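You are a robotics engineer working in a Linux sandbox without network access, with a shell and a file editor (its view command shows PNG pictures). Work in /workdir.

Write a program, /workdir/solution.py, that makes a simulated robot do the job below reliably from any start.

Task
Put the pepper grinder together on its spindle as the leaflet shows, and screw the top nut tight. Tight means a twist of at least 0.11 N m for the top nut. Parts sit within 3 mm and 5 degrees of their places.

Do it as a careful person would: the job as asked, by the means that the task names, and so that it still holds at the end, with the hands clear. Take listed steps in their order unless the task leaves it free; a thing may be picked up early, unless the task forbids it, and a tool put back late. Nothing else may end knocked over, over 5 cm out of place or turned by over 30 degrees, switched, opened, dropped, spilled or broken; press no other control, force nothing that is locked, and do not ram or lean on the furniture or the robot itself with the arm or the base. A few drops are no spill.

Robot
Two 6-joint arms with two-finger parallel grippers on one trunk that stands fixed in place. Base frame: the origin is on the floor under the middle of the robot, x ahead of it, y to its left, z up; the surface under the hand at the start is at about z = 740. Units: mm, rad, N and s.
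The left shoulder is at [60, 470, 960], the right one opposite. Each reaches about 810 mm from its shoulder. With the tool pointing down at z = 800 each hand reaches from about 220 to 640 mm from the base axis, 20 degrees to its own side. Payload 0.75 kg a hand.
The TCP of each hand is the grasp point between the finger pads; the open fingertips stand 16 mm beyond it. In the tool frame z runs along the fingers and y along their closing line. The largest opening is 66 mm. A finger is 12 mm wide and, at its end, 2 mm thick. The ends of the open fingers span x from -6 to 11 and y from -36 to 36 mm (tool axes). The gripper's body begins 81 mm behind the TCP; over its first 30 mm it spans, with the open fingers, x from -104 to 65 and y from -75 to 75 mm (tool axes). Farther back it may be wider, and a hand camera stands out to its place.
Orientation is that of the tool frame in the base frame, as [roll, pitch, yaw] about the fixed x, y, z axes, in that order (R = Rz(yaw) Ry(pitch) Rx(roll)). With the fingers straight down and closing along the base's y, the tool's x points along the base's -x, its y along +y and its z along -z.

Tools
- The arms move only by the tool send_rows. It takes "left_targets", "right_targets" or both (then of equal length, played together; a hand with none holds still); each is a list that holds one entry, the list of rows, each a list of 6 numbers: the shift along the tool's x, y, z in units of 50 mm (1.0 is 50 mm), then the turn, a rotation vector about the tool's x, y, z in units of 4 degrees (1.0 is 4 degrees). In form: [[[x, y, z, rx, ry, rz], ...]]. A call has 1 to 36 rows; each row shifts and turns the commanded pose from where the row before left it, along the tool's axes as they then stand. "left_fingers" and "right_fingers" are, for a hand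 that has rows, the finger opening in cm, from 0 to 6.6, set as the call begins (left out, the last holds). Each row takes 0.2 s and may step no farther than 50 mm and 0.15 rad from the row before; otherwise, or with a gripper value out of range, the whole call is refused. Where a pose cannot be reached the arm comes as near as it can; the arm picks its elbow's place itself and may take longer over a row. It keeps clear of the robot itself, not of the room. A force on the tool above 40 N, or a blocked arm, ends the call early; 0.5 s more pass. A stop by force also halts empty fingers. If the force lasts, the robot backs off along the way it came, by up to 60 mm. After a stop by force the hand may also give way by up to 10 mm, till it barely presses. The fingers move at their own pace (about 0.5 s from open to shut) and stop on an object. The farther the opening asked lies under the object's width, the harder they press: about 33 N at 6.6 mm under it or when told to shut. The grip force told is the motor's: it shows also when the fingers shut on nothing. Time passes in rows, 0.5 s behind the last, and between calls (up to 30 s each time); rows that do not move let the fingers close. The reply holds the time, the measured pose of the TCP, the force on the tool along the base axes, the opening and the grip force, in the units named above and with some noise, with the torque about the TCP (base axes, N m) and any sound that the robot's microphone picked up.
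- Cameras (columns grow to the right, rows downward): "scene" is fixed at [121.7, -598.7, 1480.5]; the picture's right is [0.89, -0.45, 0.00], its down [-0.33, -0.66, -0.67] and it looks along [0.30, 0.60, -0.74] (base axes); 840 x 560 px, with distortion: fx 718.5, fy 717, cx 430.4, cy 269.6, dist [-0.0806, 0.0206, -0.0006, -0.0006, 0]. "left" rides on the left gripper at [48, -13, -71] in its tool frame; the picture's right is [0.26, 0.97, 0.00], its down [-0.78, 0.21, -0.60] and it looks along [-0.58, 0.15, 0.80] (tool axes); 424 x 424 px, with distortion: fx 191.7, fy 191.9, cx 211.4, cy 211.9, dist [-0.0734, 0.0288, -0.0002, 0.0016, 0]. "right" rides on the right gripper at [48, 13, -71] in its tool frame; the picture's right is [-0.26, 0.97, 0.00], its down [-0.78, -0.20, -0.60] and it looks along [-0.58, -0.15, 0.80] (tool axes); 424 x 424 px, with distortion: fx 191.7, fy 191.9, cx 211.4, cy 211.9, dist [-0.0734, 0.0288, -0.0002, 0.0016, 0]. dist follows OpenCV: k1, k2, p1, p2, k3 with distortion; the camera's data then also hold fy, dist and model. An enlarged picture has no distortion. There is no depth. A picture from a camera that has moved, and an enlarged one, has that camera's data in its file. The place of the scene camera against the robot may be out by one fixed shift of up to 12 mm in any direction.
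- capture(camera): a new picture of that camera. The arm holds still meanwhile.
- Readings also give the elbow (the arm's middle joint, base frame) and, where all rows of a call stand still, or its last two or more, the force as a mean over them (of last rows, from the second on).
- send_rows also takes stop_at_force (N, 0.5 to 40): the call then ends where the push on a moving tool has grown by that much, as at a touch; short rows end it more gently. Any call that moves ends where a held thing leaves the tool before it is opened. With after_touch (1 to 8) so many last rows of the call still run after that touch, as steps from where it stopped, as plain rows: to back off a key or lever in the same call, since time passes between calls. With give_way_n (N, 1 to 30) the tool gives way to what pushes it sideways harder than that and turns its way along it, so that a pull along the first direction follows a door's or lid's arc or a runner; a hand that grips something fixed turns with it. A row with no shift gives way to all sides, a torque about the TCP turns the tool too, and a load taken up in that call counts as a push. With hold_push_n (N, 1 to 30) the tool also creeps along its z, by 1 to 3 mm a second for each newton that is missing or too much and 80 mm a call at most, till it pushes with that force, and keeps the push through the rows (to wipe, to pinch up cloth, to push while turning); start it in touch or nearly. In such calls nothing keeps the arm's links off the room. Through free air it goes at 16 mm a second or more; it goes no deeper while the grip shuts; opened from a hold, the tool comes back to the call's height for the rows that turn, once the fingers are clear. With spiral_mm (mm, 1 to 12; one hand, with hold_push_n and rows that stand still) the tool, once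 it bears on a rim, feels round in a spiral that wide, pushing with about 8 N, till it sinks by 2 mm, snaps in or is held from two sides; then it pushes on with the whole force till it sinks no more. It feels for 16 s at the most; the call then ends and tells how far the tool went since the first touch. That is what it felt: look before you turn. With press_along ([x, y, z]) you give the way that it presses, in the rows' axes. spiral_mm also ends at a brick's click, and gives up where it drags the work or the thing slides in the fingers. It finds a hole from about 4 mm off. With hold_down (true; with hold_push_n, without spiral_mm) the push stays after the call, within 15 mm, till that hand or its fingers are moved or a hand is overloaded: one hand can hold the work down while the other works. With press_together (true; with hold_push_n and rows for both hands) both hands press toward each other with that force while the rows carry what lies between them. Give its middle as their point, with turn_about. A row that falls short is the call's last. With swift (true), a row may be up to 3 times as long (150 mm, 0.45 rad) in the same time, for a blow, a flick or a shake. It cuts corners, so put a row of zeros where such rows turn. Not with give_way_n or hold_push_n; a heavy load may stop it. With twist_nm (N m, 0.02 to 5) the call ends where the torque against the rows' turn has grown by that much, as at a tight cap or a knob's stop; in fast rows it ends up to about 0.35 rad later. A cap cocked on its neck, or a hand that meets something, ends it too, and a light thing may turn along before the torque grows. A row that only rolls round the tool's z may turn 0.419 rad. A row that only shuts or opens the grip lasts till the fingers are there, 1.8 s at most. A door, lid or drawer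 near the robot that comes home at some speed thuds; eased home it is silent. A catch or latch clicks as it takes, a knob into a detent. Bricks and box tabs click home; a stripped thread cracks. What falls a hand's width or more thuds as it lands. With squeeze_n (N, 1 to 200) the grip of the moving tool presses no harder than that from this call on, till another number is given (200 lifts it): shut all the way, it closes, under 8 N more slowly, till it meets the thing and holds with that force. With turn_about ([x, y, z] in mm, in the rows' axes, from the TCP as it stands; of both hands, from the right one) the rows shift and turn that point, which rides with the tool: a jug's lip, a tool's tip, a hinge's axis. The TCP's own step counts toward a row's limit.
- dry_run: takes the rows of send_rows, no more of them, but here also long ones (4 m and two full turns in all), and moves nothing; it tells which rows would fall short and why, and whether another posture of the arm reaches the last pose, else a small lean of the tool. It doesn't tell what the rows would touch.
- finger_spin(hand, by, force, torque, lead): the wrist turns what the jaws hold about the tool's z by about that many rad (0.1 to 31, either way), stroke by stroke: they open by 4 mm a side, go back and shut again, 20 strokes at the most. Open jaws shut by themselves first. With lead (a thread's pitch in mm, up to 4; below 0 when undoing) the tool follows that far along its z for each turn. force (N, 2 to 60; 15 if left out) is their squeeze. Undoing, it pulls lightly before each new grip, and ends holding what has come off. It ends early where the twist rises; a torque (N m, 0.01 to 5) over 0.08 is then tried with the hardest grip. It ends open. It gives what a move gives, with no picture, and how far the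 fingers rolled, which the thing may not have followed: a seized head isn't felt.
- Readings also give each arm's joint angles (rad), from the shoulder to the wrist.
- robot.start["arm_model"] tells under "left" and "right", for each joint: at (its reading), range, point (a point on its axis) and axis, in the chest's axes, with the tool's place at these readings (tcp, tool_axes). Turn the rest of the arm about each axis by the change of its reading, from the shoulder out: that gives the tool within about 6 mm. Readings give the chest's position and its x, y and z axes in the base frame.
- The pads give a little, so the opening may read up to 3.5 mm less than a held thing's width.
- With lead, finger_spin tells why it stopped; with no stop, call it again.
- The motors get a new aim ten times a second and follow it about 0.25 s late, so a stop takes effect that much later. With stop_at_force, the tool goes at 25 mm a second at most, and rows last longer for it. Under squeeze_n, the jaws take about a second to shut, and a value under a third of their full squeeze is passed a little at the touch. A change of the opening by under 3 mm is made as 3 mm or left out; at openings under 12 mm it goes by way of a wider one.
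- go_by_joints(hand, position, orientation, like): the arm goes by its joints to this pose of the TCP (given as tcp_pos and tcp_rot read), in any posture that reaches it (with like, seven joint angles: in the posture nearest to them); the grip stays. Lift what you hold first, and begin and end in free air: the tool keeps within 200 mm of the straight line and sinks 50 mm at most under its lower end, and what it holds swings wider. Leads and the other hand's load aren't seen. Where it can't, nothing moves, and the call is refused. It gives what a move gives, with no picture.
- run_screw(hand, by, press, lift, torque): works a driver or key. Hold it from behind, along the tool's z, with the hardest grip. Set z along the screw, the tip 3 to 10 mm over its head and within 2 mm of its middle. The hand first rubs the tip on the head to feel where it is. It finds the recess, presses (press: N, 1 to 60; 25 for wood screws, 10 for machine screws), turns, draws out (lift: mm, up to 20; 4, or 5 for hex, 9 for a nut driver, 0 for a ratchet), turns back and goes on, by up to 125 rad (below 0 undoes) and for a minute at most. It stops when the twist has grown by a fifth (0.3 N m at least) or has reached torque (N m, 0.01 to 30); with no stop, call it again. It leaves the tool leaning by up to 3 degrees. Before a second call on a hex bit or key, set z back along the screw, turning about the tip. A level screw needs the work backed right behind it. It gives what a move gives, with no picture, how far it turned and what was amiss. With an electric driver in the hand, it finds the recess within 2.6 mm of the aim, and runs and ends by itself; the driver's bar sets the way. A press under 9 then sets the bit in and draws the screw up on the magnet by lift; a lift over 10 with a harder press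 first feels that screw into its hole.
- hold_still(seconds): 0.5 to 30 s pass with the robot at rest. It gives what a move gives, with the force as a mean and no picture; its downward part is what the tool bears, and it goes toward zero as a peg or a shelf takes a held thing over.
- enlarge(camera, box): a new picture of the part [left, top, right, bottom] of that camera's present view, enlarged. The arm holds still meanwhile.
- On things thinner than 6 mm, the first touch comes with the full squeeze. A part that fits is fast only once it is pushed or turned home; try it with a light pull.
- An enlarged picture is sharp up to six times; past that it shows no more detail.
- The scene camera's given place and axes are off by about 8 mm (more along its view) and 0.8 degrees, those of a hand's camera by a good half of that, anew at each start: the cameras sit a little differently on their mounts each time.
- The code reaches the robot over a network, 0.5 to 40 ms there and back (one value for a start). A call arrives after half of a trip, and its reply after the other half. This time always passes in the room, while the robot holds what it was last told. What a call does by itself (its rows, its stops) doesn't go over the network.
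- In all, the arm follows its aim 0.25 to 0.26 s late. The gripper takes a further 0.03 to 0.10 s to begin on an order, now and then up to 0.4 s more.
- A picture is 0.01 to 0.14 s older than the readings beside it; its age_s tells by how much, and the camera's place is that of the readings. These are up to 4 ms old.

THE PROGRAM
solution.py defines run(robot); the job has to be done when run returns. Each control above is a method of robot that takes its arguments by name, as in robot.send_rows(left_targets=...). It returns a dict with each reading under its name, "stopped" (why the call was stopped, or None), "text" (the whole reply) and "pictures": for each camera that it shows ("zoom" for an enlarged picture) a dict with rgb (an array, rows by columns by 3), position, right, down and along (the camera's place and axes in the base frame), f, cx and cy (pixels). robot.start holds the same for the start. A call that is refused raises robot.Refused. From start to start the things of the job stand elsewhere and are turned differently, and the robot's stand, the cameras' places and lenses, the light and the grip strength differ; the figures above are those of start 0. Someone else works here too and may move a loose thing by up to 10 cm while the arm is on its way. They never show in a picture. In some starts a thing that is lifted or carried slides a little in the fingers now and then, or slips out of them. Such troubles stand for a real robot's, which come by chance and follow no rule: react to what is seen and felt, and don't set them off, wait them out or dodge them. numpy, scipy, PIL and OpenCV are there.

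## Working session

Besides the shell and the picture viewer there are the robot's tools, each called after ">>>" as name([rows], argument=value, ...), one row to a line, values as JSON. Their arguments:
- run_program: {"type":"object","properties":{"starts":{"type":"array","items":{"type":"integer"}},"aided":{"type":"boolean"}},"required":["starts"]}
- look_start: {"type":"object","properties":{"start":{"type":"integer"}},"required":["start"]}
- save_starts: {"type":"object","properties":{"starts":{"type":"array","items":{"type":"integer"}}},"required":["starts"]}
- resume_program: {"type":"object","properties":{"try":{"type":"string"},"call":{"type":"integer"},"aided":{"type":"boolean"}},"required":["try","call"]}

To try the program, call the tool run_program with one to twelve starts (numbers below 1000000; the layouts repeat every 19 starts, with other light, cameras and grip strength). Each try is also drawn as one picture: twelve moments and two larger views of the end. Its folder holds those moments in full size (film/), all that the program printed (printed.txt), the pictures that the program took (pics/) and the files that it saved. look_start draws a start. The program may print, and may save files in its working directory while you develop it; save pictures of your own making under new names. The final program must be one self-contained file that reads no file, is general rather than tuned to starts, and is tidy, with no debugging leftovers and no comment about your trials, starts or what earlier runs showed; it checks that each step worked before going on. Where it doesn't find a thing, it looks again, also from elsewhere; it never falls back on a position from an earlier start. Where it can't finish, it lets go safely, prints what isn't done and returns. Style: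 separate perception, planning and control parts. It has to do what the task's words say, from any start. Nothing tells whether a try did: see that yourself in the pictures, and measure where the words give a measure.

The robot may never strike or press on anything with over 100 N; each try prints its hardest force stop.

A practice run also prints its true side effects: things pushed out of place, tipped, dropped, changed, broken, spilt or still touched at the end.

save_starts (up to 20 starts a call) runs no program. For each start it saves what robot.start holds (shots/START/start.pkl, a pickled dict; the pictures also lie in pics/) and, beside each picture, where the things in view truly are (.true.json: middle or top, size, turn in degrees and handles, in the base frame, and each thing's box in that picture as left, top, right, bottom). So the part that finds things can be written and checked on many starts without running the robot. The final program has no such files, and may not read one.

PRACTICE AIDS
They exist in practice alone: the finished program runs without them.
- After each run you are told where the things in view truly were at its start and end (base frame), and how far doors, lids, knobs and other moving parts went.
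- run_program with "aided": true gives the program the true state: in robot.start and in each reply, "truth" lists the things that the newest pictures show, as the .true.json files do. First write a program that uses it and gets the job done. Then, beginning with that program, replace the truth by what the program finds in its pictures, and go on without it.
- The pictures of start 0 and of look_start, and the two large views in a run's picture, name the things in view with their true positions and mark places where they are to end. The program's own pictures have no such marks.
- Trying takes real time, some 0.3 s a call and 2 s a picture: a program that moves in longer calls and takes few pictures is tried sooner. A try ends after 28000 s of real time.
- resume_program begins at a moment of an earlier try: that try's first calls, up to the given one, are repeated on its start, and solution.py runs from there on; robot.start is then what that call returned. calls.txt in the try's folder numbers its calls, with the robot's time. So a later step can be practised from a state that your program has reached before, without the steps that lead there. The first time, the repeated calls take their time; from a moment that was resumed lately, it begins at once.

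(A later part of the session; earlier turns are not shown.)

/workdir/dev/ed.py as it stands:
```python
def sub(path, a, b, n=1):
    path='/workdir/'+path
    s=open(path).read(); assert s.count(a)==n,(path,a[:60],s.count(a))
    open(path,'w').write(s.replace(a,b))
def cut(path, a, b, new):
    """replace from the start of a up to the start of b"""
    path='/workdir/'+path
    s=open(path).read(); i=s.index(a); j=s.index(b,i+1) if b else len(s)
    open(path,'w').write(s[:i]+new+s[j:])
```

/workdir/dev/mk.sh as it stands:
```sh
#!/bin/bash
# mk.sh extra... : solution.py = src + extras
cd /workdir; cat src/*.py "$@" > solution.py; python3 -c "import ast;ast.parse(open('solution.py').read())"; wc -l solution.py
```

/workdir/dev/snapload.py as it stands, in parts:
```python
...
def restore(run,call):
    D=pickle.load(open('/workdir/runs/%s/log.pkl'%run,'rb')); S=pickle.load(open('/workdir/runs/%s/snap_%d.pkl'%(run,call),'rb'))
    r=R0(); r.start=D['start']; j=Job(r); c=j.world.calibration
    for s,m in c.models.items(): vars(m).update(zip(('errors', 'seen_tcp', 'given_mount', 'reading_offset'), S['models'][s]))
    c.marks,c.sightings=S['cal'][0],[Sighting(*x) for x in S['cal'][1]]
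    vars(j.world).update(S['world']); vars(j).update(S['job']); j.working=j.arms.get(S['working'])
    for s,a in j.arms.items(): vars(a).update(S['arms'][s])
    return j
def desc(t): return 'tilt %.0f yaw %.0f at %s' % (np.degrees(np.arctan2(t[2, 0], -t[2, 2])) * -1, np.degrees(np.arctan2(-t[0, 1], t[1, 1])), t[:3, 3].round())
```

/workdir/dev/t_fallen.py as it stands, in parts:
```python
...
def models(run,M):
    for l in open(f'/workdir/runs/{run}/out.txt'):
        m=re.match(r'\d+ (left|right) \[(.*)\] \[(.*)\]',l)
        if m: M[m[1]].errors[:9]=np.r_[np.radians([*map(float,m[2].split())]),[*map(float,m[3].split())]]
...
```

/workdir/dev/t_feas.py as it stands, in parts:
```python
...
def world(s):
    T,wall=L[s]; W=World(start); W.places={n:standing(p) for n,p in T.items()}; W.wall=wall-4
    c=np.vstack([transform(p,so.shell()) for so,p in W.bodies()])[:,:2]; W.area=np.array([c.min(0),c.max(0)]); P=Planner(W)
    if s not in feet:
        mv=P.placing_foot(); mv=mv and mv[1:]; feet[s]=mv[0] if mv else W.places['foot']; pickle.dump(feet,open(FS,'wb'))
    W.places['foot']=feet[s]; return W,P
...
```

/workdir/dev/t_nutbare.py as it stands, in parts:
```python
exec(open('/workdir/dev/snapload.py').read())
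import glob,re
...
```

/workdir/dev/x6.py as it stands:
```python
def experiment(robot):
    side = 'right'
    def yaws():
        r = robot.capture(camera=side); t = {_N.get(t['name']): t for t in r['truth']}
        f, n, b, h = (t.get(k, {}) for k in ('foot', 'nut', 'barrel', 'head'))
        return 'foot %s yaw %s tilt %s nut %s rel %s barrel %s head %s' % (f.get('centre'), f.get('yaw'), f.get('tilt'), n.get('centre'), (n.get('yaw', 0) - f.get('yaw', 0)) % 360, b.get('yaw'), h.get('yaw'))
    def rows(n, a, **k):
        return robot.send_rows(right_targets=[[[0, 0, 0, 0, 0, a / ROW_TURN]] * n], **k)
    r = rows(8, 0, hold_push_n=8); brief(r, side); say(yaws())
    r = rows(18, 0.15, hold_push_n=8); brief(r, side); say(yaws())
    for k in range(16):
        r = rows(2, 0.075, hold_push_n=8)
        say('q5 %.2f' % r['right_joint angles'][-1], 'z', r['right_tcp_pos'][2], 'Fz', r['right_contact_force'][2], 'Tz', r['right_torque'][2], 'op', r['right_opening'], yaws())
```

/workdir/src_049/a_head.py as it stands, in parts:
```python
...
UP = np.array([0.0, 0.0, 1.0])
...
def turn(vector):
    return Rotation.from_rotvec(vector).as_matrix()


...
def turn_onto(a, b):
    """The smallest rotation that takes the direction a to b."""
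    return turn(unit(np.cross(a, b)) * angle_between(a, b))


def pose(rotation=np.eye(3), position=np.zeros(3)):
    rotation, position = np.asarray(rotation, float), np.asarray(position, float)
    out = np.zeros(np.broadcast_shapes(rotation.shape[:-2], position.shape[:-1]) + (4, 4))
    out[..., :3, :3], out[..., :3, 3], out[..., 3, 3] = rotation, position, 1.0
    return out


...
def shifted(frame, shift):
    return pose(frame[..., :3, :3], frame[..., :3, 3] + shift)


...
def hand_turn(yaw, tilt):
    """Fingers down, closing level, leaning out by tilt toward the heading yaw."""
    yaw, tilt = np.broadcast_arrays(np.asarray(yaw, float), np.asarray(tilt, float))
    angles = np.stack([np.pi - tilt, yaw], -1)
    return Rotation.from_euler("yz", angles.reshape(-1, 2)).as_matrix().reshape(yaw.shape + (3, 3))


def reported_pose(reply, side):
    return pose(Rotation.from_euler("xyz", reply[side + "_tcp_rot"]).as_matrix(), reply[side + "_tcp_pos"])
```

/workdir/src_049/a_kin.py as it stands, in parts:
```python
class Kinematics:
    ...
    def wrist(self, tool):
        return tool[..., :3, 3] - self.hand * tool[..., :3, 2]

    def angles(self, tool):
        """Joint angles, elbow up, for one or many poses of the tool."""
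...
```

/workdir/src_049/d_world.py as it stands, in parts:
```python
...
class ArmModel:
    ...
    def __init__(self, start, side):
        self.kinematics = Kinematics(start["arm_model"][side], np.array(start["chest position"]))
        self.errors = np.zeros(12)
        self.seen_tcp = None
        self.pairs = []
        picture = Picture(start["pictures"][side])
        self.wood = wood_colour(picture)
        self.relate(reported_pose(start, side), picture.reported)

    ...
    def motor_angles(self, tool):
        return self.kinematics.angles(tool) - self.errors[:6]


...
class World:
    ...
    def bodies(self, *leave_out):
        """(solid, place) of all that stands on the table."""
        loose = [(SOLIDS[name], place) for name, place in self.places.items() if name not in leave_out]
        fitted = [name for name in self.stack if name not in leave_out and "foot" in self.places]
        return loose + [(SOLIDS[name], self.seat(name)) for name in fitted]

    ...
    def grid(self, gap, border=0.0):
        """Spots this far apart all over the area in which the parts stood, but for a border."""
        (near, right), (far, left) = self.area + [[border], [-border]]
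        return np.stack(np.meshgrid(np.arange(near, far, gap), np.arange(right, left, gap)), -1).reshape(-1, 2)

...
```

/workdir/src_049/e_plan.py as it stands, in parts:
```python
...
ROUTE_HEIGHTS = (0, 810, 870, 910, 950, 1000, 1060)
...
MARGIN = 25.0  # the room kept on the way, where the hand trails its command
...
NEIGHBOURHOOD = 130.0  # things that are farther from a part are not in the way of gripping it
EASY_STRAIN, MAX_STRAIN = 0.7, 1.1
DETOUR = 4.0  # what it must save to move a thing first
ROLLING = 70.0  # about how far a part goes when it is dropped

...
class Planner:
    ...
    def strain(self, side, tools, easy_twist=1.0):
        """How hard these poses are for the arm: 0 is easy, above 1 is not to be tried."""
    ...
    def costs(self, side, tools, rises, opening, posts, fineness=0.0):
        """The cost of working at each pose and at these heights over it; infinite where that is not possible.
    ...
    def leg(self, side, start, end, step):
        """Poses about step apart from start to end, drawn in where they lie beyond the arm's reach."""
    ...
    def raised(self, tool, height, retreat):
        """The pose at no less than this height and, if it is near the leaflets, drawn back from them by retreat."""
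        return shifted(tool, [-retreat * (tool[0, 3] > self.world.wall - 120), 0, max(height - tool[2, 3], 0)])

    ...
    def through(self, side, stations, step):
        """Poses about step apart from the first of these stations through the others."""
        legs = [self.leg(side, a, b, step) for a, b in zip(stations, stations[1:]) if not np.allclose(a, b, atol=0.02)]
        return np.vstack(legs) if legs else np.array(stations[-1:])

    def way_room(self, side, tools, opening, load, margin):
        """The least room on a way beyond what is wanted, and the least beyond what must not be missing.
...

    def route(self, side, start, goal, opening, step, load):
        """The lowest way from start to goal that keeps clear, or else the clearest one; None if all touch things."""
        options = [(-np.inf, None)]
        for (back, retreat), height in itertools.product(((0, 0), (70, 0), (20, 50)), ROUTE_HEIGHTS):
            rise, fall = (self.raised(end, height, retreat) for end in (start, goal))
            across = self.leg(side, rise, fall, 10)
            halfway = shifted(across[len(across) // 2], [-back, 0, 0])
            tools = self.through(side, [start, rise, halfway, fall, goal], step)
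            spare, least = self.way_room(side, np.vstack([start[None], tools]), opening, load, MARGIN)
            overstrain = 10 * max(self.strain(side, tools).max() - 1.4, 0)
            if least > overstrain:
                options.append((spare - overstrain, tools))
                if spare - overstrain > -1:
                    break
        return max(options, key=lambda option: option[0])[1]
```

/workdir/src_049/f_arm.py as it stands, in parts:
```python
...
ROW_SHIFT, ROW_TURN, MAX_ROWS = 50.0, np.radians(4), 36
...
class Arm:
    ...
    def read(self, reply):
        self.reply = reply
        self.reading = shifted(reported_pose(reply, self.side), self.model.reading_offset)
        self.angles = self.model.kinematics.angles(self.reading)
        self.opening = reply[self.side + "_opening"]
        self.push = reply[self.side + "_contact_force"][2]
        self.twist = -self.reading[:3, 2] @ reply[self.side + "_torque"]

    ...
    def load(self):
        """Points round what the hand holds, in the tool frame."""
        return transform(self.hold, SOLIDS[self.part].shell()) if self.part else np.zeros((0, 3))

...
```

>>> run_program(starts=[99,100,101,102,103,104,105,106], aided=true)

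```text
start 99: the program ran to its end; ended at 744 s after 704 calls; force stops 0; side effects: none; picture: runs/051_start99/film.png
truly, at the start (base frame, mm): pepper grinder foot middle [413.0, -79.0, 823.0], turned -168.0 degrees; cone burr middle [349.0, 215.0, 749.0], turned -23.0 degrees; ring burr middle [523.0, 2.0, 748.0], turned 78.0 degrees; spindle bush middle [309.0, -21.0, 752.0], turned 127.0 degrees; pepper grinder barrel middle [373.0, 120.0, 787.0], turned 156.0 degrees; spindle guide middle [421.0, -225.0, 747.0], turned 1.0 degrees; pepper grinder head middle [484.0, 193.0, 756.0], turned 66.0 degrees; brass collar middle [388.0, -3.0, 744.0], turned 85.0 degrees; top nut middle [423.0, 41.0, 750.0], turned -64.0 degrees; leaflet middle [666.0, 310.0, 873.0], turned 90.0 degrees
truly, at the end (base frame, mm): pepper grinder foot middle [411.0, -81.0, 823.0], turned -179.0 degrees; pepper grinder barrel middle [411.0, -80.0, 801.0], turned 106.0 degrees; spindle guide middle [411.0, -80.0, 849.0], turned 89.0 degrees; pepper grinder head middle [412.0, -81.0, 873.0], turned -14.0 degrees; brass collar middle [412.0, -81.0, 893.0], turned 50.0 degrees; top nut middle [411.0, -81.0, 907.0], turned 156.0 degrees
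Setback: the top nut is not where it was
The grinder is together and its top nut is tight.

start 100: the program ran to its end; ended at 746 s after 679 calls; force stops 0; side effects: none; picture: runs/051_start100/film.png
truly, at the start (base frame, mm): pepper grinder foot middle [476.0, -84.0, 823.0], turned 37.0 degrees; cone burr middle [307.0, 53.0, 749.0], turned 55.0 degrees; ring burr middle [390.0, -54.0, 748.0], turned -144.0 degrees; spindle bush middle [445.0, 101.0, 752.0], turned -66.0 degrees; pepper grinder barrel middle [399.0, 20.0, 787.0], turned -18.0 degrees; spindle guide middle [502.0, -241.0, 747.0], turned 34.0 degrees; pepper grinder head middle [364.0, 158.0, 756.0], turned 125.0 degrees; brass collar middle [381.0, -119.0, 744.0], turned 158.0 degrees; top nut middle [391.0, -325.0, 750.0], turned -14.0 degrees; leaflet middle [674.0, -115.0, 873.0], turned -90.0 degrees; leaflet middle [666.0, 310.0, 873.0], turned 90.0 degrees
truly, at the end (base frame, mm): pepper grinder foot middle [324.0, -16.0, 823.0], turned -25.0 degrees; pepper grinder barrel middle [324.0, -16.0, 801.0], turned 9.0 degrees; spindle guide middle [324.0, -16.0, 849.0], turned 91.0 degrees; pepper grinder head middle [324.0, -16.0, 873.0], turned 33.0 degrees; brass collar middle [324.0, -16.0, 893.0], turned 88.0 degrees; top nut middle [324.0, -16.0, 907.0], turned -76.0 degrees
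The grinder is together and its top nut is tight.

start 101: the program ran to its end; ended at 764 s after 735 calls; force stops 0; side effects: none; picture: runs/051_start101/film.png
truly, at the start (base frame, mm): pepper grinder foot middle [410.0, -124.0, 823.0], turned 58.0 degrees; cone burr middle [481.0, 39.0, 749.0], turned 88.0 degrees; ring burr middle [425.0, -204.0, 748.0], turned 172.0 degrees; spindle bush middle [392.0, 3.0, 752.0], turned 57.0 degrees; pepper grinder barrel middle [428.0, 124.0, 787.0], turned 63.0 degrees; spindle guide middle [313.0, -176.0, 747.0], turned -150.0 degrees; pepper grinder head middle [384.0, 265.0, 756.0], turned -160.0 degrees; brass collar middle [481.0, -112.0, 744.0], turned 150.0 degrees; top nut middle [487.0, -34.0, 750.0], turned 3.0 degrees; leaflet middle [674.0, -65.0, 873.0], turned -90.0 degrees
truly, at the end (base frame, mm): pepper grinder foot middle [377.0, 67.0, 823.0], turned 33.0 degrees; pepper grinder barrel middle [377.0, 68.0, 801.0], turned 84.0 degrees; spindle guide middle [377.0, 67.0, 849.0], turned 163.0 degrees; pepper grinder head middle [377.0, 67.0, 873.0], turned 126.0 degrees; brass collar middle [377.0, 67.0, 893.0], turned 124.0 degrees; top nut middle [377.0, 67.0, 907.0], turned 7.0 degrees
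Setback: the top nut slipped out of the fingers
The grinder is together and its top nut is tight.

start 102: the program ran to its end; ended at 710 s after 664 calls; force stops 0; side effects: none; picture: runs/051_start102/film.png
truly, at the start (base frame, mm): pepper grinder foot middle [414.0, -36.0, 823.0], turned 120.0 degrees; cone burr middle [489.0, 190.0, 749.0], turned 134.0 degrees; ring burr middle [316.0, 152.0, 748.0], turned 153.0 degrees; spindle bush middle [342.0, -88.0, 752.0], turned -90.0 degrees; pepper grinder barrel middle [390.0, 106.0, 787.0], turned 91.0 degrees; spindle guide middle [380.0, -157.0, 747.0], turned -102.0 degrees; pepper grinder head middle [409.0, 329.0, 756.0], turned -63.0 degrees; brass collar middle [294.0, 227.0, 744.0], turned -113.0 degrees; top nut middle [412.0, 174.0, 750.0], turned 163.0 degrees; leaflet middle [624.0, -15.0, 873.0], turned -90.0 degrees; leaflet middle [616.0, 410.0, 873.0], turned 90.0 degrees
truly, at the end (base frame, mm): pepper grinder foot middle [356.0, 41.0, 823.0], turned 127.0 degrees; pepper grinder barrel middle [356.0, 42.0, 801.0], turned 153.0 degrees; spindle guide middle [356.0, 41.0, 849.0], turned -31.0 degrees; pepper grinder head middle [356.0, 41.0, 873.0], turned -162.0 degrees; brass collar middle [356.0, 41.0, 893.0], turned 166.0 degrees; top nut middle [356.0, 41.0, 907.0], turned 115.0 degrees; leaflet middle [616.0, 410.0, 873.0], turned 90.0 degrees
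Setback: the barrel is not where it was
The grinder is together and its top nut is tight.

start 103: the program ran to its end; ended at 759 s after 733 calls; force stops 0; side effects: none; picture: runs/051_start103/film.png
truly, at the start (base frame, mm): pepper grinder foot middle [479.0, -49.0, 823.0], turned -157.0 degrees; cone burr middle [585.0, 183.0, 749.0], turned -98.0 degrees; ring burr middle [395.0, -37.0, 748.0], turned -1.0 degrees; spindle bush middle [360.0, 209.0, 752.0], turned 137.0 degrees; pepper grinder barrel middle [490.0, 92.0, 787.0], turned -8.0 degrees; spindle guide middle [581.0, 28.0, 747.0], turned -109.0 degrees; pepper grinder head middle [490.0, 226.0, 756.0], turned 40.0 degrees; brass collar middle [486.0, -237.0, 744.0], turned 26.0 degrees; top nut middle [454.0, -126.0, 750.0], turned -88.0 degrees; leaflet middle [724.0, -65.0, 873.0], turned -90.0 degrees
truly, at the end (base frame, mm): pepper grinder foot middle [413.0, 79.0, 823.0], turned -171.0 degrees; pepper grinder barrel middle [413.0, 78.0, 801.0], turned 52.0 degrees; spindle guide middle [413.0, 79.0, 849.0], turned -165.0 degrees; pepper grinder head middle [413.0, 79.0, 873.0], turned 63.0 degrees; brass collar middle [413.0, 79.0, 893.0], turned 118.0 degrees; top nut middle [413.0, 79.0, 907.0], turned 139.0 degrees
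Setback: the top nut is not where it was
The grinder is together and its top nut is tight.

start 104: the program ran to its end; ended at 746 s after 715 calls; force stops 0; side effects: none; picture: runs/051_start104/film.png
truly, at the start (base frame, mm): pepper grinder foot middle [511.0, -172.0, 823.0], turned -173.0 degrees; cone burr middle [530.0, -29.0, 749.0], turned 23.0 degrees; ring burr middle [405.0, 95.0, 748.0], turned 121.0 degrees; spindle bush middle [417.0, 28.0, 752.0], turned -90.0 degrees; pepper grinder barrel middle [490.0, 49.0, 787.0], turned -141.0 degrees; spindle guide middle [390.0, -242.0, 747.0], turned 31.0 degrees; pepper grinder head middle [549.0, 176.0, 756.0], turned -153.0 degrees; brass collar middle [490.0, -255.0, 744.0], turned -111.0 degrees; top nut middle [450.0, -75.0, 750.0], turned 41.0 degrees; leaflet middle [724.0, -165.0, 873.0], turned -90.0 degrees
truly, at the end (base frame, mm): pepper grinder foot middle [396.0, -37.0, 823.0], turned 104.0 degrees; pepper grinder barrel middle [396.0, -36.0, 801.0], turned -140.0 degrees; spindle guide middle [395.0, -36.0, 849.0], turned 93.0 degrees; pepper grinder head middle [395.0, -37.0, 873.0], turned 150.0 degrees; brass collar middle [395.0, -37.0, 893.0], turned -44.0 degrees; top nut middle [396.0, -37.0, 907.0], turned 179.0 degrees
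The grinder is together and its top nut is tight.

start 105: the program ran to its end; ended at 537 s after 560 calls; force stops 0; side effects: none; picture: runs/051_start105/film.png
truly, at the start (base frame, mm): pepper grinder foot middle [380.0, 135.0, 823.0], turned 50.0 degrees; cone burr middle [409.0, 30.0, 749.0], turned -81.0 degrees; ring burr middle [331.0, -215.0, 748.0], turned 85.0 degrees; spindle bush middle [478.0, 43.0, 752.0], turned 119.0 degrees; pepper grinder barrel middle [449.0, 274.0, 787.0], turned 95.0 degrees; spindle guide middle [428.0, -216.0, 747.0], turned 142.0 degrees; pepper grinder head middle [476.0, -102.0, 756.0], turned -128.0 degrees; brass collar middle [394.0, -125.0, 744.0], turned -149.0 degrees; top nut middle [329.0, -76.0, 750.0], turned 103.0 degrees
truly, at the end (base frame, mm): pepper grinder foot middle [386.0, -36.0, 823.0], turned 47.0 degrees; pepper grinder barrel middle [385.0, -36.0, 801.0], turned 103.0 degrees; spindle guide middle [386.0, -36.0, 849.0], turned -147.0 degrees; pepper grinder head middle [386.0, -37.0, 873.0], turned -133.0 degrees; top nut middle [368.0, -158.0, 750.0], turned -147.0 degrees; leaflet middle [674.0, -115.0, 873.0], turned -90.0 degrees
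Setback: the head is not where it was
Setback: the right hand was stopped on its way
Setback: the right hand was stopped on its way
Setback: the right hand was stopped on its way
Setback: the right hand was stopped on its way
Setback: the right hand was stopped on its way
Setback: the right hand was stopped on its way
Setback: the right hand was stopped on its way
Setback: the right hand was stopped on its way
Setback: the right hand was stopped on its way
Setback: the right hand was stopped on its way
Setback: the right hand was stopped on its way
Setback: the right hand was stopped on its way
Setback: the right hand was stopped on its way
Setback: the right hand was stopped on its way
Setback: the right hand was stopped on its way
Setback: the right hand was stopped on its way
Setback: the right hand was stopped on its way
Setback: the right hand was stopped on its way
Setback: the right hand was stopped on its way
Setback: the right hand was stopped on its way
Setback: the right hand was stopped on its way
Setback: the right hand was stopped on its way
Setback: the right hand was stopped on its way
Setback: the right hand was stopped on its way
Setback: the right hand was stopped on its way
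Stopped: Failure('too much went wrong')
Not done: fit the top nut, tighten the top nut

start 106: the program ran to its end; ended at 818 s after 743 calls; force stops 0; side effects: none; picture: runs/051_start106/film.png
truly, at the start (base frame, mm): pepper grinder foot middle [429.0, 18.0, 823.0], turned 94.0 degrees; cone burr middle [354.0, 116.0, 749.0], turned -3.0 degrees; ring burr middle [331.0, -204.0, 748.0], turned -64.0 degrees; spindle bush middle [438.0, 168.0, 752.0], turned 38.0 degrees; pepper grinder barrel middle [416.0, 239.0, 787.0], turned 176.0 degrees; spindle guide middle [454.0, -69.0, 747.0], turned -119.0 degrees; pepper grinder head middle [524.0, 306.0, 756.0], turned 79.0 degrees; brass collar middle [489.0, 154.0, 744.0], turned -25.0 degrees; top nut middle [461.0, 94.0, 750.0], turned -100.0 degrees
truly, at the end (base frame, mm): pepper grinder foot middle [389.0, 46.0, 823.0], turned 88.0 degrees; pepper grinder barrel middle [390.0, 45.0, 801.0], turned -157.0 degrees; spindle guide middle [389.0, 45.0, 849.0], turned -124.0 degrees; pepper grinder head middle [389.0, 45.0, 873.0], turned -11.0 degrees; brass collar middle [389.0, 45.0, 893.0], turned -6.0 degrees; top nut middle [389.0, 46.0, 907.0], turned 101.0 degrees
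Setback: the fingers did not get hold of the cone burr
The grinder is together and its top nut is tight.
```

```bash
cd /workdir && grep -n -m1 "stopped on its way" runs/051_start105/out.txt; n=$(grep -n -m1 "stopped on its way" runs/051_start105/out.txt | cut -d: -f1); sed -n "$((n-25)),$((n+40))p" runs/051_start105/out.txt | cut -c1-330
```

```text
461:509 PRINT Setback: the right hand was stopped on its way
492       r settle rows 5 [322.41 -74.48 760.37] miss [-1.13 -0.8  -0.53] [-0.3  0.1  0.4] F [-2. -6.  4.] op 40.3
493       r settle rows 5 [323.17 -73.66 760.97] miss [-0.37  0.02  0.07] [-0.1 -0.2  0.2] F [-4. -6.  6.] op 40.3
494       r take rows 2 [323.16 -73.27 760.98] miss [-0.38  0.42  0.09] [ 0.1 -0.   0.2] F [-4. -7.  5.] op 19.4
495       r pick rows 6 [322.9  -73.39 789.97] miss [ -0.64   0.29 -10.93] [-0.5  0.3  0. ] F [ 3.  8. -9.] op 19.4
497     locate measure_hold nut 0.56 [330.68 -73.05 779.39] d [-0.12  0.35 -0.73] tilt 0.2
497     locate measure_hold nut 0.57 [330.7  -73.07 779.39] d [-0.9   0.29  0.92] tilt 0.5
497     locate measure_hold nut 0.59 [330.52 -73.04 779.45] d [-1.27  0.36  1.04] tilt 1.2
497     locate measure_hold nut 0.55 [330.71 -73.07 779.39] d [-0.44  0.17  0.62] tilt 0.7
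497     hold [ 1.06  0.36 14.96] [-35.15   0.12]
497 PICKED nut right tilt 35 yaw -0 grip at [ 1.06  0.36 14.96] axis [-0.58  0.   -0.82] ([328.0, -76.0, 779.0], 1)
497 SETDOWN nut right tilt 35 yaw 110 bank 0 at [ 386. -162.  761.] lean 0
498       r go rows 19 [ 384.49 -161.7   801.84] miss [-1.61  0.25  1.  ] [-0.1  0.2  0. ] F [-8. -4.  2.] op 19.4
500     locate measure_hold nut 0.51 [ 381.56 -155.18  791.54] d [ 0.22 -0.52  0.47] tilt 0.6
500     locate measure_hold nut 0.59 [ 381.53 -154.99  791.38] d [ 0.14 -0.83  0.75] tilt 1.4
500     locate measure_hold nut 0.57 [ 381.54 -155.12  791.51] d [ 0.06 -0.17  0.47] tilt 1.3
500     locate measure_hold nut 0.59 [ 381.52 -154.95  791.36] d [ 0.09 -0.54  0.6 ] tilt 2.0
500     hold [ 1.01  0.24 14.6 ] [-29.41   1.87]
501       r set_down rows 4 [ 384.81 -161.58  772.13] miss [-1.   -1.08  0.93] [0.6 0.3 0.2] F [-7. -5.  4.] op 19.4
502       r settle rows 5 [ 385.83 -160.68  763.71] miss [ 0.02 -0.18 -0.48] [-0.5  0.1 -0.1] F [-5. -4.  4.] op 19.4
503       r set_down rows 3 [ 385.98 -160.32  760.39] miss [0.17 0.18 1.19] [-0.3  0.1 -0.1] F [-6. -5.  6.] op 19.4
504       r let_go rows 2 [ 386.39 -160.4   759.2 ] miss [0.58 0.1  0.  ] [-0.4 -0.   0. ] F [-7. -5.  4.] op 40.3
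505       r let_go rows 4 [ 385.1  -161.64  804.13] miss [ -0.71  -1.14 -12.07] [-1.   0.8 -0.2] F [ 1.  1. -8.] op 40.3
507     locate look_at nut 0.44 [ 385.04 -154.59  749.53] d [ 1.8   0.12 -0.47] tilt 0.0
508    SHORT row 15 (row 15: joint 4, 6 at its end (1 is at the shoulder); short by 1.0 mm and 0.105 rad)
509       r go rows 33 [ 385.51 -162.34  865.99] miss [ 0.47 -7.76 58.46] [  2.5 -17.4  83.8] F [-3. -3. -4.] op 40.3
509 PRINT Setback: the right hand was stopped on its way
509 SNAP nut
510    SHORT row 2 (row 2: joint 4, 6 at its end (1 is at the shoulder); short by 2.0 mm and 0.087 rad)
511       r go rows 20 [ 383.98 -163.88  863.81] miss [-1.07 -9.3  56.28] [  2.5 -16.5  83.6] F [-1. -1. -0.] op 40.3
511 PRINT Setback: the right hand was stopped on its way
511 SNAP nut
512    SHORT row 2 (row 2: joint 4, 6 at its end (1 is at the shoulder); short by 1.0 mm and 0.105 rad)
513       r go rows 20 [ 380.89 -166.57  860.66] miss [ -4.16 -11.99  53.13] [  2.5 -15.1  83.8] F [ 0.  1. -3.] op 40.3
513 PRINT Setback: the right hand was stopped on its way
513 SNAP nut
514    SHORT row 2 (row 2: joint 4, 6 at its end (1 is at the shoulder); short by 1.0 mm and 0.105 rad)
515       r go rows 20 [ 377.14 -170.09  857.47] miss [ -7.91 -15.51  49.94] [  2.6 -13.2  84. ] F [-1. -0. -5.] op 40.3
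515 PRINT Setback: the right hand was stopped on its way
515 SNAP nut
516    SHORT row 2 (row 2: joint 4, 6 at its end (1 is at the shoulder); short by 2.0 mm and 0.087 rad)
517       r go rows 20 [ 373.02 -174.84  855.15] miss [-12.02 -20.26  47.62] [  2.6 -10.8  84. ] F [-0.  0. -7.] op 40.3
517 PRINT Setback: the right hand was stopped on its way
517 SNAP nut
518    SHORT row 1 (row 1: joint 4, 6 at its end (1 is at the shoulder); short by 4.0 mm and 0.105 rad)
519       r go rows 16 [ 371.96 -176.16  852.29] miss [-13.09 -21.58  44.76] [  2.6 -10.3  83.9] F [1. 0. 3.] op 40.3
519 PRINT Setback: the right hand was stopped on its way
519 SNAP nut
520    SHORT row 1 (row 1: joint 4, 6 at its end (1 is at the shoulder); short by 4.0 mm and 0.105 rad)
521       r go rows 16 [ 371.47 -176.77  849.95] miss [-13.57 -22.19  42.42] [  2.6 -10.   83.9] F [-0.  1.  3.] op 40.3
521 PRINT Setback: the right hand was stopped on its way
521 SNAP nut
522    SHORT row 1 (row 1: joint 4, 6 at its end (1 is at the shoulder); short by 3.0 mm and 0.105 rad)
523       r go rows 16 [ 370.79 -177.48  847.5 ] miss [-14.25 -22.9   39.97] [ 2.6 -9.6 83.9] F [-0. -1.  4.] op 40.3
523 PRINT Setback: the right hand was stopped on its way
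523 SNAP nut
524    SHORT row 1 (row 1: joint 4, 6 at its end (1 is at the shoulder); short by 3.0 mm and 0.105 rad)
525       r go rows 16 [ 370.1  -178.08  845.36] miss [-14.94 -23.5   37.83] [ 2.5 -9.2 83.9] F [-0. -0.  3.] op 40.3
525 PRINT Setback: the right hand was stopped on its way
525 SNAP nut
526    SHORT row 1 (row 1: joint 4, 6 at its end (1 is at the shoulder); short by 3.0 mm and 0.105 rad)
527       r go rows 16 [ 369.62 -178.69  843.12] miss [-15.43 -24.11  35.59] [ 2.5 -8.9 83.9] F [-0.  0.  4.] op 40.3
527 PRINT Setback: the right hand was stopped on its way
527 SNAP nut
528    SHORT row 1 (row 1: joint 4, 6 at its end (1 is at the shoulder); short by 4.0 mm and 0.105 rad)
529       r go rows 16 [ 368.83 -179.31  840.98] miss [-16.21 -24.73  33.45] [ 2.6 -8.6 84. ] F [-0.  1.  3.] op 40.3
529 PRINT Setback: the right hand was stopped on its way
```

```bash
cd /workdir && cat dev/snapload.py; cat > /tmp/t.py <<'EOF'
exec(open('/workdir/dev/snapload.py').read())
run='051_start105'
D,P=load(run)
L=D['log']
j=restore(run,509)
m=j.world.calibration.models['right']
print(np.round(m.kinematics.limits,2).T)
print(D['start']['arm_model']['right']['range'], D['start']['arm_model']['right']['at'])
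for i,l in enumerate(L):
    if 496<=i<=513:
        r=l['r']
        if 'right_joint angles' in r:
            print(i,l['name'],r['right_joint angles'], np.round(m.kinematics.angles(reported_pose(r,'right')),2))
print(L[508]['r']['text'])
EOF
python3 /tmp/t.py
```

```text
exec(open('/workdir/dev/replay.py').read())
class R0:
    Refused=Exception
def restore(run,call):
    D=pickle.load(open('/workdir/runs/%s/log.pkl'%run,'rb')); S=pickle.load(open('/workdir/runs/%s/snap_%d.pkl'%(run,call),'rb'))
    r=R0(); r.start=D['start']; j=Job(r); c=j.world.calibration
    for s,m in c.models.items(): vars(m).update(zip(('errors', 'seen_tcp', 'given_mount', 'reading_offset'), S['models'][s]))
    c.marks,c.sightings=S['cal'][0],[Sighting(*x) for x in S['cal'][1]]
    vars(j.world).update(S['world']); vars(j).update(S['job']); j.working=j.arms.get(S['working'])
    for s,a in j.arms.items(): vars(a).update(S['arms'][s])
    return j
def desc(t): return 'tilt %.0f yaw %.0f at %s' % (np.degrees(np.arctan2(t[2, 0], -t[2, 2])) * -1, np.degrees(np.arctan2(-t[0, 1], t[1, 1])), t[:3, 3].round())
[[-3.05 -3.19 -0.16 -3.05 -1.83 -3.05]
 [ 3.05 -0.15  2.91  3.05  2.2   3.06]]
[[-3.05433, 3.05433], [-1.81514, 1.22173], [0.0, 0.0], [0.03491, 3.10669], [-3.05433, 3.05433], [-1.8326, 2.19911], [-3.05433, 3.05433]] [1.06116, 0.32411, 0.0, 1.05278, 0.0007, 1.77936, 1.05732]
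497 send_rows [0.485, 0.553, 0.0, 1.831, -2.274, -0.888, 1.117] [ 0.48 -0.82  1.63  0.87  0.89 -2.03]
500 send_rows [0.518, 0.62, 0.0, 1.794, -2.367, -0.84, 1.201] [ 0.52 -0.76  1.6   0.78  0.84 -1.94]
501 send_rows [0.525, 0.639, 0.0, 1.784, -2.379, -0.82, 1.218] [ 0.52 -0.74  1.59  0.76  0.82 -1.92]
502 send_rows [0.525, 0.648, 0.0, 1.784, -2.37, -0.813, 1.206] [ 0.52 -0.73  1.59  0.77  0.81 -1.94]
503 send_rows [0.525, 0.651, 0.0, 1.78, -2.374, -0.812, 1.208] [ 0.53 -0.73  1.59  0.77  0.81 -1.93]
504 send_rows [0.525, 0.546, 0.0, 1.778, -2.449, -0.904, 1.321] [ 0.53 -0.83  1.58  0.69  0.9  -1.82]
507 send_rows [0.723, 0.298, 0.0, 1.876, -3.061, -0.721, 3.06] [ 0.72 -1.08  1.68  0.08  0.72 -0.08]
508 go_by_joints [0.723, 0.302, 0.0, 1.876, -3.061, -0.724, 3.06] [ 0.72 -1.07  1.68  0.08  0.73 -0.08]
509 send_rows [0.721, 0.304, 0.0, 1.876, -3.061, -0.731, 3.06] [ 0.72 -1.07  1.68  0.08  0.73 -0.08]
510 go_by_joints [0.721, 0.307, 0.0, 1.876, -3.061, -0.731, 3.06] [ 0.72 -1.07  1.68  0.08  0.73 -0.08]
511 send_rows [0.721, 0.307, 0.0, 1.876, -3.061, -0.749, 3.06] [ 0.72 -1.07  1.68  0.08  0.75 -0.08]
512 go_by_joints [0.721, 0.311, 0.0, 1.878, -3.06, -0.749, 3.058] [ 0.72 -1.06  1.68  0.08  0.75 -0.08]
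513 send_rows [0.721, 0.312, 0.0, 1.878, -3.061, -0.773, 3.06] [ 0.72 -1.06  1.68  0.08  0.77 -0.08]
time_s: 495.7
left_tcp_pos: [283.5, 450.4, 1049.5]
left_tcp_rot: [3.139, 0.026, 3.136]
left_contact_force: [-0.1, -0.7, -0.5]
left_torque: [0.0, 0.02, 0.01]
left_opening: 65.6
left_finger_force: 0.0
left_joint angles: [0.091, -0.464, 0.0, 2.054, -0.003, 1.525, 0.086]
left_elbow: [-20.8, 477.1, 1255.1]
right_tcp_pos: [383.0, -171.1, 863.6]
right_tcp_rot: [3.093, 0.241, -2.398]
right_contact_force: [0.5, 0.3, 4.1]
right_torque: [-0.06, 0.2, -0.01]
right_opening: 40.3
right_finger_force: 0.0
right_joint angles: [0.723, 0.302, 0.0, 1.876, -3.061, -0.724, 3.06]
right_elbow: [170.1, -373.0, 1229.0]
chest position: [0.0, 0.1, 960.0]
chest axes: [[1.0, 0.0, 0.0], [0.0, 1.0, 0.0], [0.0, 0.0, 1.0]]
```

```bash
cd /workdir && cat > /tmp/t.py <<'EOF'
exec(open('/workdir/dev/snapload.py').read())
run='051_start105'
D,P=load(run)
L=D['log']
j=restore(run,509)
m=j.world.calibration.models['right']
prev=None
for i,l in enumerate(L):
    r=l['r']
    if 'right_joint angles' in r:
        q=r['right_joint angles']
        if q[5]<0 and prev[1][5]>0:
            print(prev); print(i,q,l['tag'], r['right_tcp_pos'], L[prev[0]]['r']['right_tcp_pos'])
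            T=shifted(reported_pose(L[prev[0]]['r'],'right'),m.reading_offset)
            for row in l['kw']['right_targets'][0]:
                row=np.array(row); T=T@pose(turn(row[3:]*ROW_TURN),row[:3]*ROW_SHIFT)
                print('   ',desc(T),np.round(m.kinematics.angles(T),2))
        prev=(i,q)
EOF
python3 /tmp/t.py; cat > /tmp/t2.py <<'EOF'
import pickle,glob,numpy as np
for f in sorted(glob.glob('/workdir/runs/04[7-9]_*/log.pkl')+glob.glob('/workdir/runs/05*/log.pkl')):
    L=pickle.load(open(f,'rb'))['log']
    m=min(l['r'][s+'_joint angles'][5] for l in L for s in('left','right') if s+'_joint angles' in l['r'])
    print(f.split('/')[3],'%.2f'%m,end='; ')
EOF
python3 /tmp/t2.py
```

```text
(494, [1.192, 0.6, 0.0, 1.789, -0.876, 0.777, 1.873])
497 [0.485, 0.553, 0.0, 1.831, -2.274, -0.888, 1.117] go [384.1, -165.6, 806.0] [328.6, -86.2, 790.3]
    tilt 34 yaw 4 at [333. -95. 792.] [ 1.16 -0.82  1.67 -0.94  0.68  1.82]
    tilt 34 yaw 11 at [ 337. -100.  792.] [ 1.13 -0.85  1.74 -1.02  0.59  1.78]
    tilt 34 yaw 17 at [ 341. -105.  792.] [ 1.1  -0.88  1.79 -1.1   0.49  1.74]
    tilt 34 yaw 23 at [ 345. -110.  792.] [ 1.05 -0.9   1.84 -1.18  0.39  1.7 ]
    tilt 34 yaw 30 at [ 349. -115.  792.] [ 1.01 -0.92  1.88 -1.28  0.3   1.67]
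    tilt 34 yaw 36 at [ 354. -120.  792.] [ 0.96 -0.94  1.91 -1.39  0.2   1.64]
    tilt 34 yaw 43 at [ 358. -124.  793.] [ 0.9  -0.95  1.93 -1.53  0.1   1.65]
    tilt 34 yaw 47 at [ 356. -123.  793.] [ 0.88 -0.95  1.93 -1.88  0.03  1.93]
    tilt 35 yaw 51 at [ 355. -122.  794.] [ 0.85 -0.95  1.94  1.98  0.04 -1.99]
    tilt 34 yaw 57 at [ 358. -127.  794.] [ 0.79 -0.95  1.94  1.58  0.14 -1.74]
    tilt 35 yaw 64 at [ 361. -133.  794.] [ 0.74 -0.95  1.93  1.45  0.23 -1.75]
    tilt 35 yaw 70 at [ 364. -138.  794.] [ 0.69 -0.94  1.91  1.35  0.33 -1.78]
    tilt 35 yaw 77 at [ 368. -143.  795.] [ 0.64 -0.92  1.88  1.25  0.42 -1.81]
    tilt 35 yaw 83 at [ 371. -148.  795.] [ 0.6  -0.9   1.84  1.16  0.51 -1.85]
    tilt 35 yaw 90 at [ 375. -153.  796.] [ 0.56 -0.88  1.8   1.08  0.61 -1.89]
    tilt 36 yaw 96 at [ 378. -159.  796.] [ 0.53 -0.86  1.75  1.    0.7  -1.94]
    tilt 36 yaw 103 at [ 382. -164.  796.] [ 0.5  -0.83  1.69  0.93  0.79 -1.98]
    tilt 36 yaw 107 at [ 384. -167.  796.] [ 0.49 -0.81  1.65  0.89  0.85 -2.01]
    tilt 36 yaw 109 at [ 385. -169.  797.] [ 0.48 -0.8   1.64  0.87  0.87 -2.03]
    tilt 36 yaw 109 at [ 385. -169.  797.] [ 0.48 -0.8   1.63  0.86  0.88 -2.03]
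047_start71 0.51; 047_start72 0.57; 047_start73 0.50; 047_start74 0.61; 047_start75 0.59; 047_start76 0.42; 047_start77 0.48; 047_start78 0.42; 048_start74 0.60; 048_start76 0.42; 048_start79 0.50; 048_start80 0.55; 048_start81 0.42; 048_start82 0.58; 048_start83 0.62; 048_start85 0.50; 049_start84 0.43; 049_start85 0.53; 049_start86 0.57; 049_start87 0.61; 049_start88 0.55; 049_start89 0.60; 049_start90 0.52; 049_start91 0.55; 050_start92 0.49; 050_start93 0.60; 050_start94 0.51; 050_start95 0.42; 050_start96 0.54; 050_start97 0.51; 050_start98 0.48; 050_start99 0.47; 051_start100 0.41; 051_start101 0.55; 051_start102 0.63; 051_start103 0.46; 051_start104 0.53; 051_start105 -1.27; 051_start106 0.60; 051_start99 0.47; 
```

```bash
cd /workdir && python3 - <<'EOF'
exec(open('/workdir/dev/ed.py').read())
p='src/e_plan.py'
cut(p,'''    def route(self, side, start, goal, opening, step, load):''',None,'''    def arch(self, side, start, goal, height, back, retreat, step):
        """A way across at this height, bent back in the middle, where the fingers point down if that eases the wrist."""
        rise, fall = (self.raised(end, height, retreat) for end in (start, goal))
        across = self.leg(side, rise, fall, 10)
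        leaning = shifted(across[len(across) // 2], [-back, 0, 0])
        plumb = pose(turn_onto(leaning[:3, 2], -UP) @ leaning[:3, :3], leaning[:3, 3])
        ways = [self.through(side, [start, rise, halfway, fall, goal], step) for halfway in (leaning, plumb)]
        return min(ways, key=lambda tools: max(self.strain(side, tools).max(), MAX_STRAIN))

    def route(self, side, start, goal, opening, step, load):
        """The lowest way from start to goal that keeps clear, or else the clearest one; None if all touch things."""
        options, limit = [(-np.inf, None)], max(PASSING_STRAIN, self.strain(side, start[None])[0] + 0.05)
        for (back, retreat), height in itertools.product(((0, 0), (70, 0), (20, 50)), ROUTE_HEIGHTS):
            tools = self.arch(side, start, goal, height, back, retreat, step)
            spare, least = self.way_room(side, np.vstack([start[None], tools]), opening, load, MARGIN)
            if least > 0 and self.strain(side, tools).max() < limit:
                options.append((spare, tools))
                if spare > -1:
                    break
        return max(options, key=lambda option: option[0])[1]
''')
sub(p,'''EASY_STRAIN, MAX_STRAIN = 0.7, 1.1
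''','''EASY_STRAIN, MAX_STRAIN = 0.7, 1.1
PASSING_STRAIN = 1.4  # beyond this a joint is at its end or the wrist may flip over
''')
EOF
awk 'length>120' src/*.py; cat dev/replay.py | head -30; cat dev/t_plan.py
```

```text
        """A way across at this height, bent back in the middle, where the fingers point down if that eases the wrist."""
import sys; sys.path.insert(0,'/workdir/dev')
from lib import *
load_src(globals())
class Fake:
    def __init__(s,p): s.p=p
    def capture(s,camera): return dict(pictures={camera:s.p['p']})
class RView(View):
    def __init__(s,p,zs,model,opening=66):
        View.__init__(s,Fake(p),p['side'],model,opening); s.zs=[Picture(z['p']) for z in zs]; s.rec=p
    def zoom(s,points):
        best=max(s.zs+[s.wide],key=lambda z:z.focal[0]*z.shows(z.project(points)).mean()**6)
        return best
def views(run,tag=None):
    D,P=load(run); M={s:ArmModel(D['start'],s) for s in SIDES}; V=[]
    for i,p in enumerate(P):
        if p['zoom'] or (tag and not p['tag'].startswith(tag)): continue
        zs=[]
        for z in P[i+1:]:
            if not z['zoom']: break
            zs.append(z)
        V.append(RView(p,zs,M[p['side']],p['r'][p['side']+'_opening']))
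    T={NAMES[t['name']]:np.array(t['centre']) for t in D['start']['truth'] if t['name'] in NAMES}
    for p in P:
        for n,t in p['truth'].items(): T.setdefault(n,np.array(t['centre']))
    return D,M,V,T
def draw(pic,solid,place,hidden=lambda p:np.zeros(len(p),bool),im=None,col=(0,255,0),k=1):
    if im is None: im=cv2.resize(pic.rgb.astype(np.uint8),None,fx=k,fy=k,interpolation=cv2.INTER_CUBIC)
    for u,v in (outline(pic,solid,place,hidden).pixels+.5)*k-.5: cv2.circle(im,(int(u*16),int(v*16)),12,col,-1,cv2.LINE_AA,4)
    return im
exec(open('/workdir/dev/replay.py').read())
L=pickle.load(open('/workdir/dev/layouts.pkl','rb')); start=pickle.load(open('/workdir/shots/0/start.pkl','rb'))
def desc(g):
    t=g.tool; return '%s%d/%d(%.1f)'%(g.side[0],round(np.degrees(np.arccos(min(1,-t[2,2])))),round(np.degrees(np.arctan2(-t[0,1],t[1,1]))),g.cost)
for s in map(int,sys.argv[1:]):
    T,wall=L[s]; t0=time.time(); W=World(start); W.places={n:standing(p) for n,p in T.items()}; W.wall=wall-4
    c=np.vstack([transform(p,so.shell()) for so,p in W.bodies()])[:,:2]; W.area=np.array([c.min(0),c.max(0)]); P=Planner(W)
    out=[f'{s}: wall {wall:.0f} foot {T["foot"]}']; mv=P.placing_foot(); mv=mv and mv[1:]
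    if mv: out.append(f'->{mv[0][:2,3].round()} {desc(mv[1])}'); W.places['foot']=mv[0]
    out.append('inset %.0f'%W.inset(W.places['foot'][:3,3])); out.append('T[%s %s]'%tuple(map(desc,P.tightening(W.places['foot']))))
    for n in list(PARTS)[1:]:
        if n not in W.places: continue
        g=P.next_grasp(n,W.places[n])
        mv=P.relaying(n,g.cost)
        if mv: out.append(f'RELAY {T[n]} {desc(mv.grasp)} was {g.cost:.1f}'); W.places[n]=mv.spot; g=P.next_grasp(n,mv.spot)
        if np.isinf(g.cost): out.append(f'FAIL {n} {T[n]}'); del W.places[n]; continue
        hold=inverse(g.tool)@W.places[n]; hold[:3,:3]=planned_hold(n,np.arccos(min(1,-g.tool[2,2])))[:3,:3]
        pl=W.places.pop(n); on=P.on_spindle(g.side,n,hold,W.places['foot'],W.bodies('foot',*W.stack)); 
        try:
            a=P.tip_look(g.side,n,hold,on.tool,[]); ea=(a@P.models[g.side].mount)[:3,3]; b=P.tip_look(g.side,n,hold,on.tool,[ea]); eb=(b@P.models[g.side].mount)[:3,3]; tp=W.places['foot'][:3,3]+167*UP
            out.append("[%.1f]"%P.strain(g.side,on.tool[None])[0])
        except Setback as e: out.append('NOTIP')
        W.places[n]=pl
        out.append(n[:2]+':'+desc(g)); del W.places[n]; W.stack.append(n)
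    print(*out,'%.0fs'%(time.time()-t0))
```

```bash
cd /workdir && python3 - <<'EOF'
exec(open('/workdir/dev/ed.py').read())
sub('src/e_plan.py','''"""A way across at this height, bent back in the middle, where the fingers point down if that eases the wrist."""''','''"""A way across at this height and bent back in the middle; there the hand straightens if the wrist needs it."""''')
EOF
awk 'length>120' src/*.py; ls runs/051_start105/snap*; cat > dev/t_route.py <<'EOF'
exec(open('/workdir/dev/snapload.py').read())
import glob,re
rng=np.random.default_rng(0)
run=sys.argv[1]
calls=sorted(int(re.findall(r'snap_(\d+)',f)[0]) for f in glob.glob('/workdir/runs/%s/snap_*.pkl'%run))
j=restore(run,calls[int(sys.argv[2])]); P=j.planner; W=j.world
def old(self, side, start, goal, opening, step, load):
        options = [(-np.inf, None)]
        for (back, retreat), height in itertools.product(((0, 0), (70, 0), (20, 50)), ROUTE_HEIGHTS):
            rise, fall = (self.raised(end, height, retreat) for end in (start, goal))
            across = self.leg(side, rise, fall, 10)
            halfway = shifted(across[len(across) // 2], [-back, 0, 0])
            tools = self.through(side, [start, rise, halfway, fall, goal], step)
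            spare, least = self.way_room(side, np.vstack([start[None], tools]), opening, load, MARGIN)
            overstrain = 10 * max(self.strain(side, tools).max() - 1.4, 0)
            if least > overstrain:
                options.append((spare - overstrain, tools))
                if spare - overstrain > -1:
                    break
        return max(options, key=lambda option: option[0])[1]
posts=P.posts(W.bodies())
def rnd(side):
    while True:
        g=W.grid(20); s=g[rng.integers(len(g))]
        t=pose(hand_turn(rng.uniform(-np.pi,np.pi),np.radians(rng.choice([0,20,35,35,48,-35]))),[*s,rng.choice([800,800,950])])
        if np.isfinite(P.costs(side,t[None],(-40,0),40,posts)[0]): return t
n=0;res=[]
for k in range(int(sys.argv[3])):
    side=['left','right'][k%2]; a,b=rnd(side),rnd(side); load=np.zeros((0,3))
    o=old(P,side,a,b,40,28,load); w=P.route(side,a,b,40,28,load)
    def q(t): return (np.nan,)*3 if t is None else (P.strain(side,t).max(),P.models[side].motor_angles(t)[:,4].min(),P.way_room(side,np.vstack([a[None],t]),40,load,MARGIN)[0])
    qo,qw=q(o),q(w); res.append(qo+qw)
    if w is None or o is None or qw[0]>1.15 or qw[2]<qo[2]-2 and qw[2]<-1: print(side,desc(a),'->',desc(b),np.round(qo,2),np.round(qw,2))
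res=np.array(res); print('none old/new',np.isnan(res[:,0]).sum(),np.isnan(res[:,3]).sum(),'old>1.4',(res[:,0]>1.4).sum(),'>1.15',(res[:,0]>1.15).sum(),(res[:,3]>1.15).sum(),'minq5',np.nanmin(res[:,1]),np.nanmin(res[:,4]))
EOF
time python3 dev/t_route.py 051_start105 8 200
```

```text
runs/051_start105/snap_141.pkl
runs/051_start105/snap_160.pkl
runs/051_start105/snap_211.pkl
runs/051_start105/snap_255.pkl
runs/051_start105/snap_307.pkl
runs/051_start105/snap_361.pkl
runs/051_start105/snap_401.pkl
runs/051_start105/snap_404.pkl
runs/051_start105/snap_451.pkl
runs/051_start105/snap_487.pkl
runs/051_start105/snap_509.pkl
runs/051_start105/snap_511.pkl
runs/051_start105/snap_513.pkl
runs/051_start105/snap_515.pkl
runs/051_start105/snap_517.pkl
runs/051_start105/snap_519.pkl
runs/051_start105/snap_521.pkl
runs/051_start105/snap_523.pkl
runs/051_start105/snap_525.pkl
runs/051_start105/snap_527.pkl
runs/051_start105/snap_529.pkl
runs/051_start105/snap_531.pkl
runs/051_start105/snap_533.pkl
runs/051_start105/snap_535.pkl
runs/051_start105/snap_537.pkl
runs/051_start105/snap_539.pkl
runs/051_start105/snap_541.pkl
runs/051_start105/snap_543.pkl
runs/051_start105/snap_545.pkl
runs/051_start105/snap_547.pkl
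runs/051_start105/snap_549.pkl
runs/051_start105/snap_551.pkl
runs/051_start105/snap_553.pkl
runs/051_start105/snap_555.pkl
right tilt 35 yaw -88 at [ 317. -137.  950.] -> tilt 20 yaw 118 at [477. -37. 800.] [ 1.66  1.16 -2.35] [ 1.    0.85 -6.98]
none old/new 0 0 old>1.4 14 >1.15 20 0 minq5 0.031027534006839153 0.22677345639021798
real	0m15.073s
user	0m15.112s
sys	0m0.112s
```

```bash
cd /workdir && dev/mk.sh dev/dbg.py && cp -r src src_052
```

```text
2468 solution.py
```

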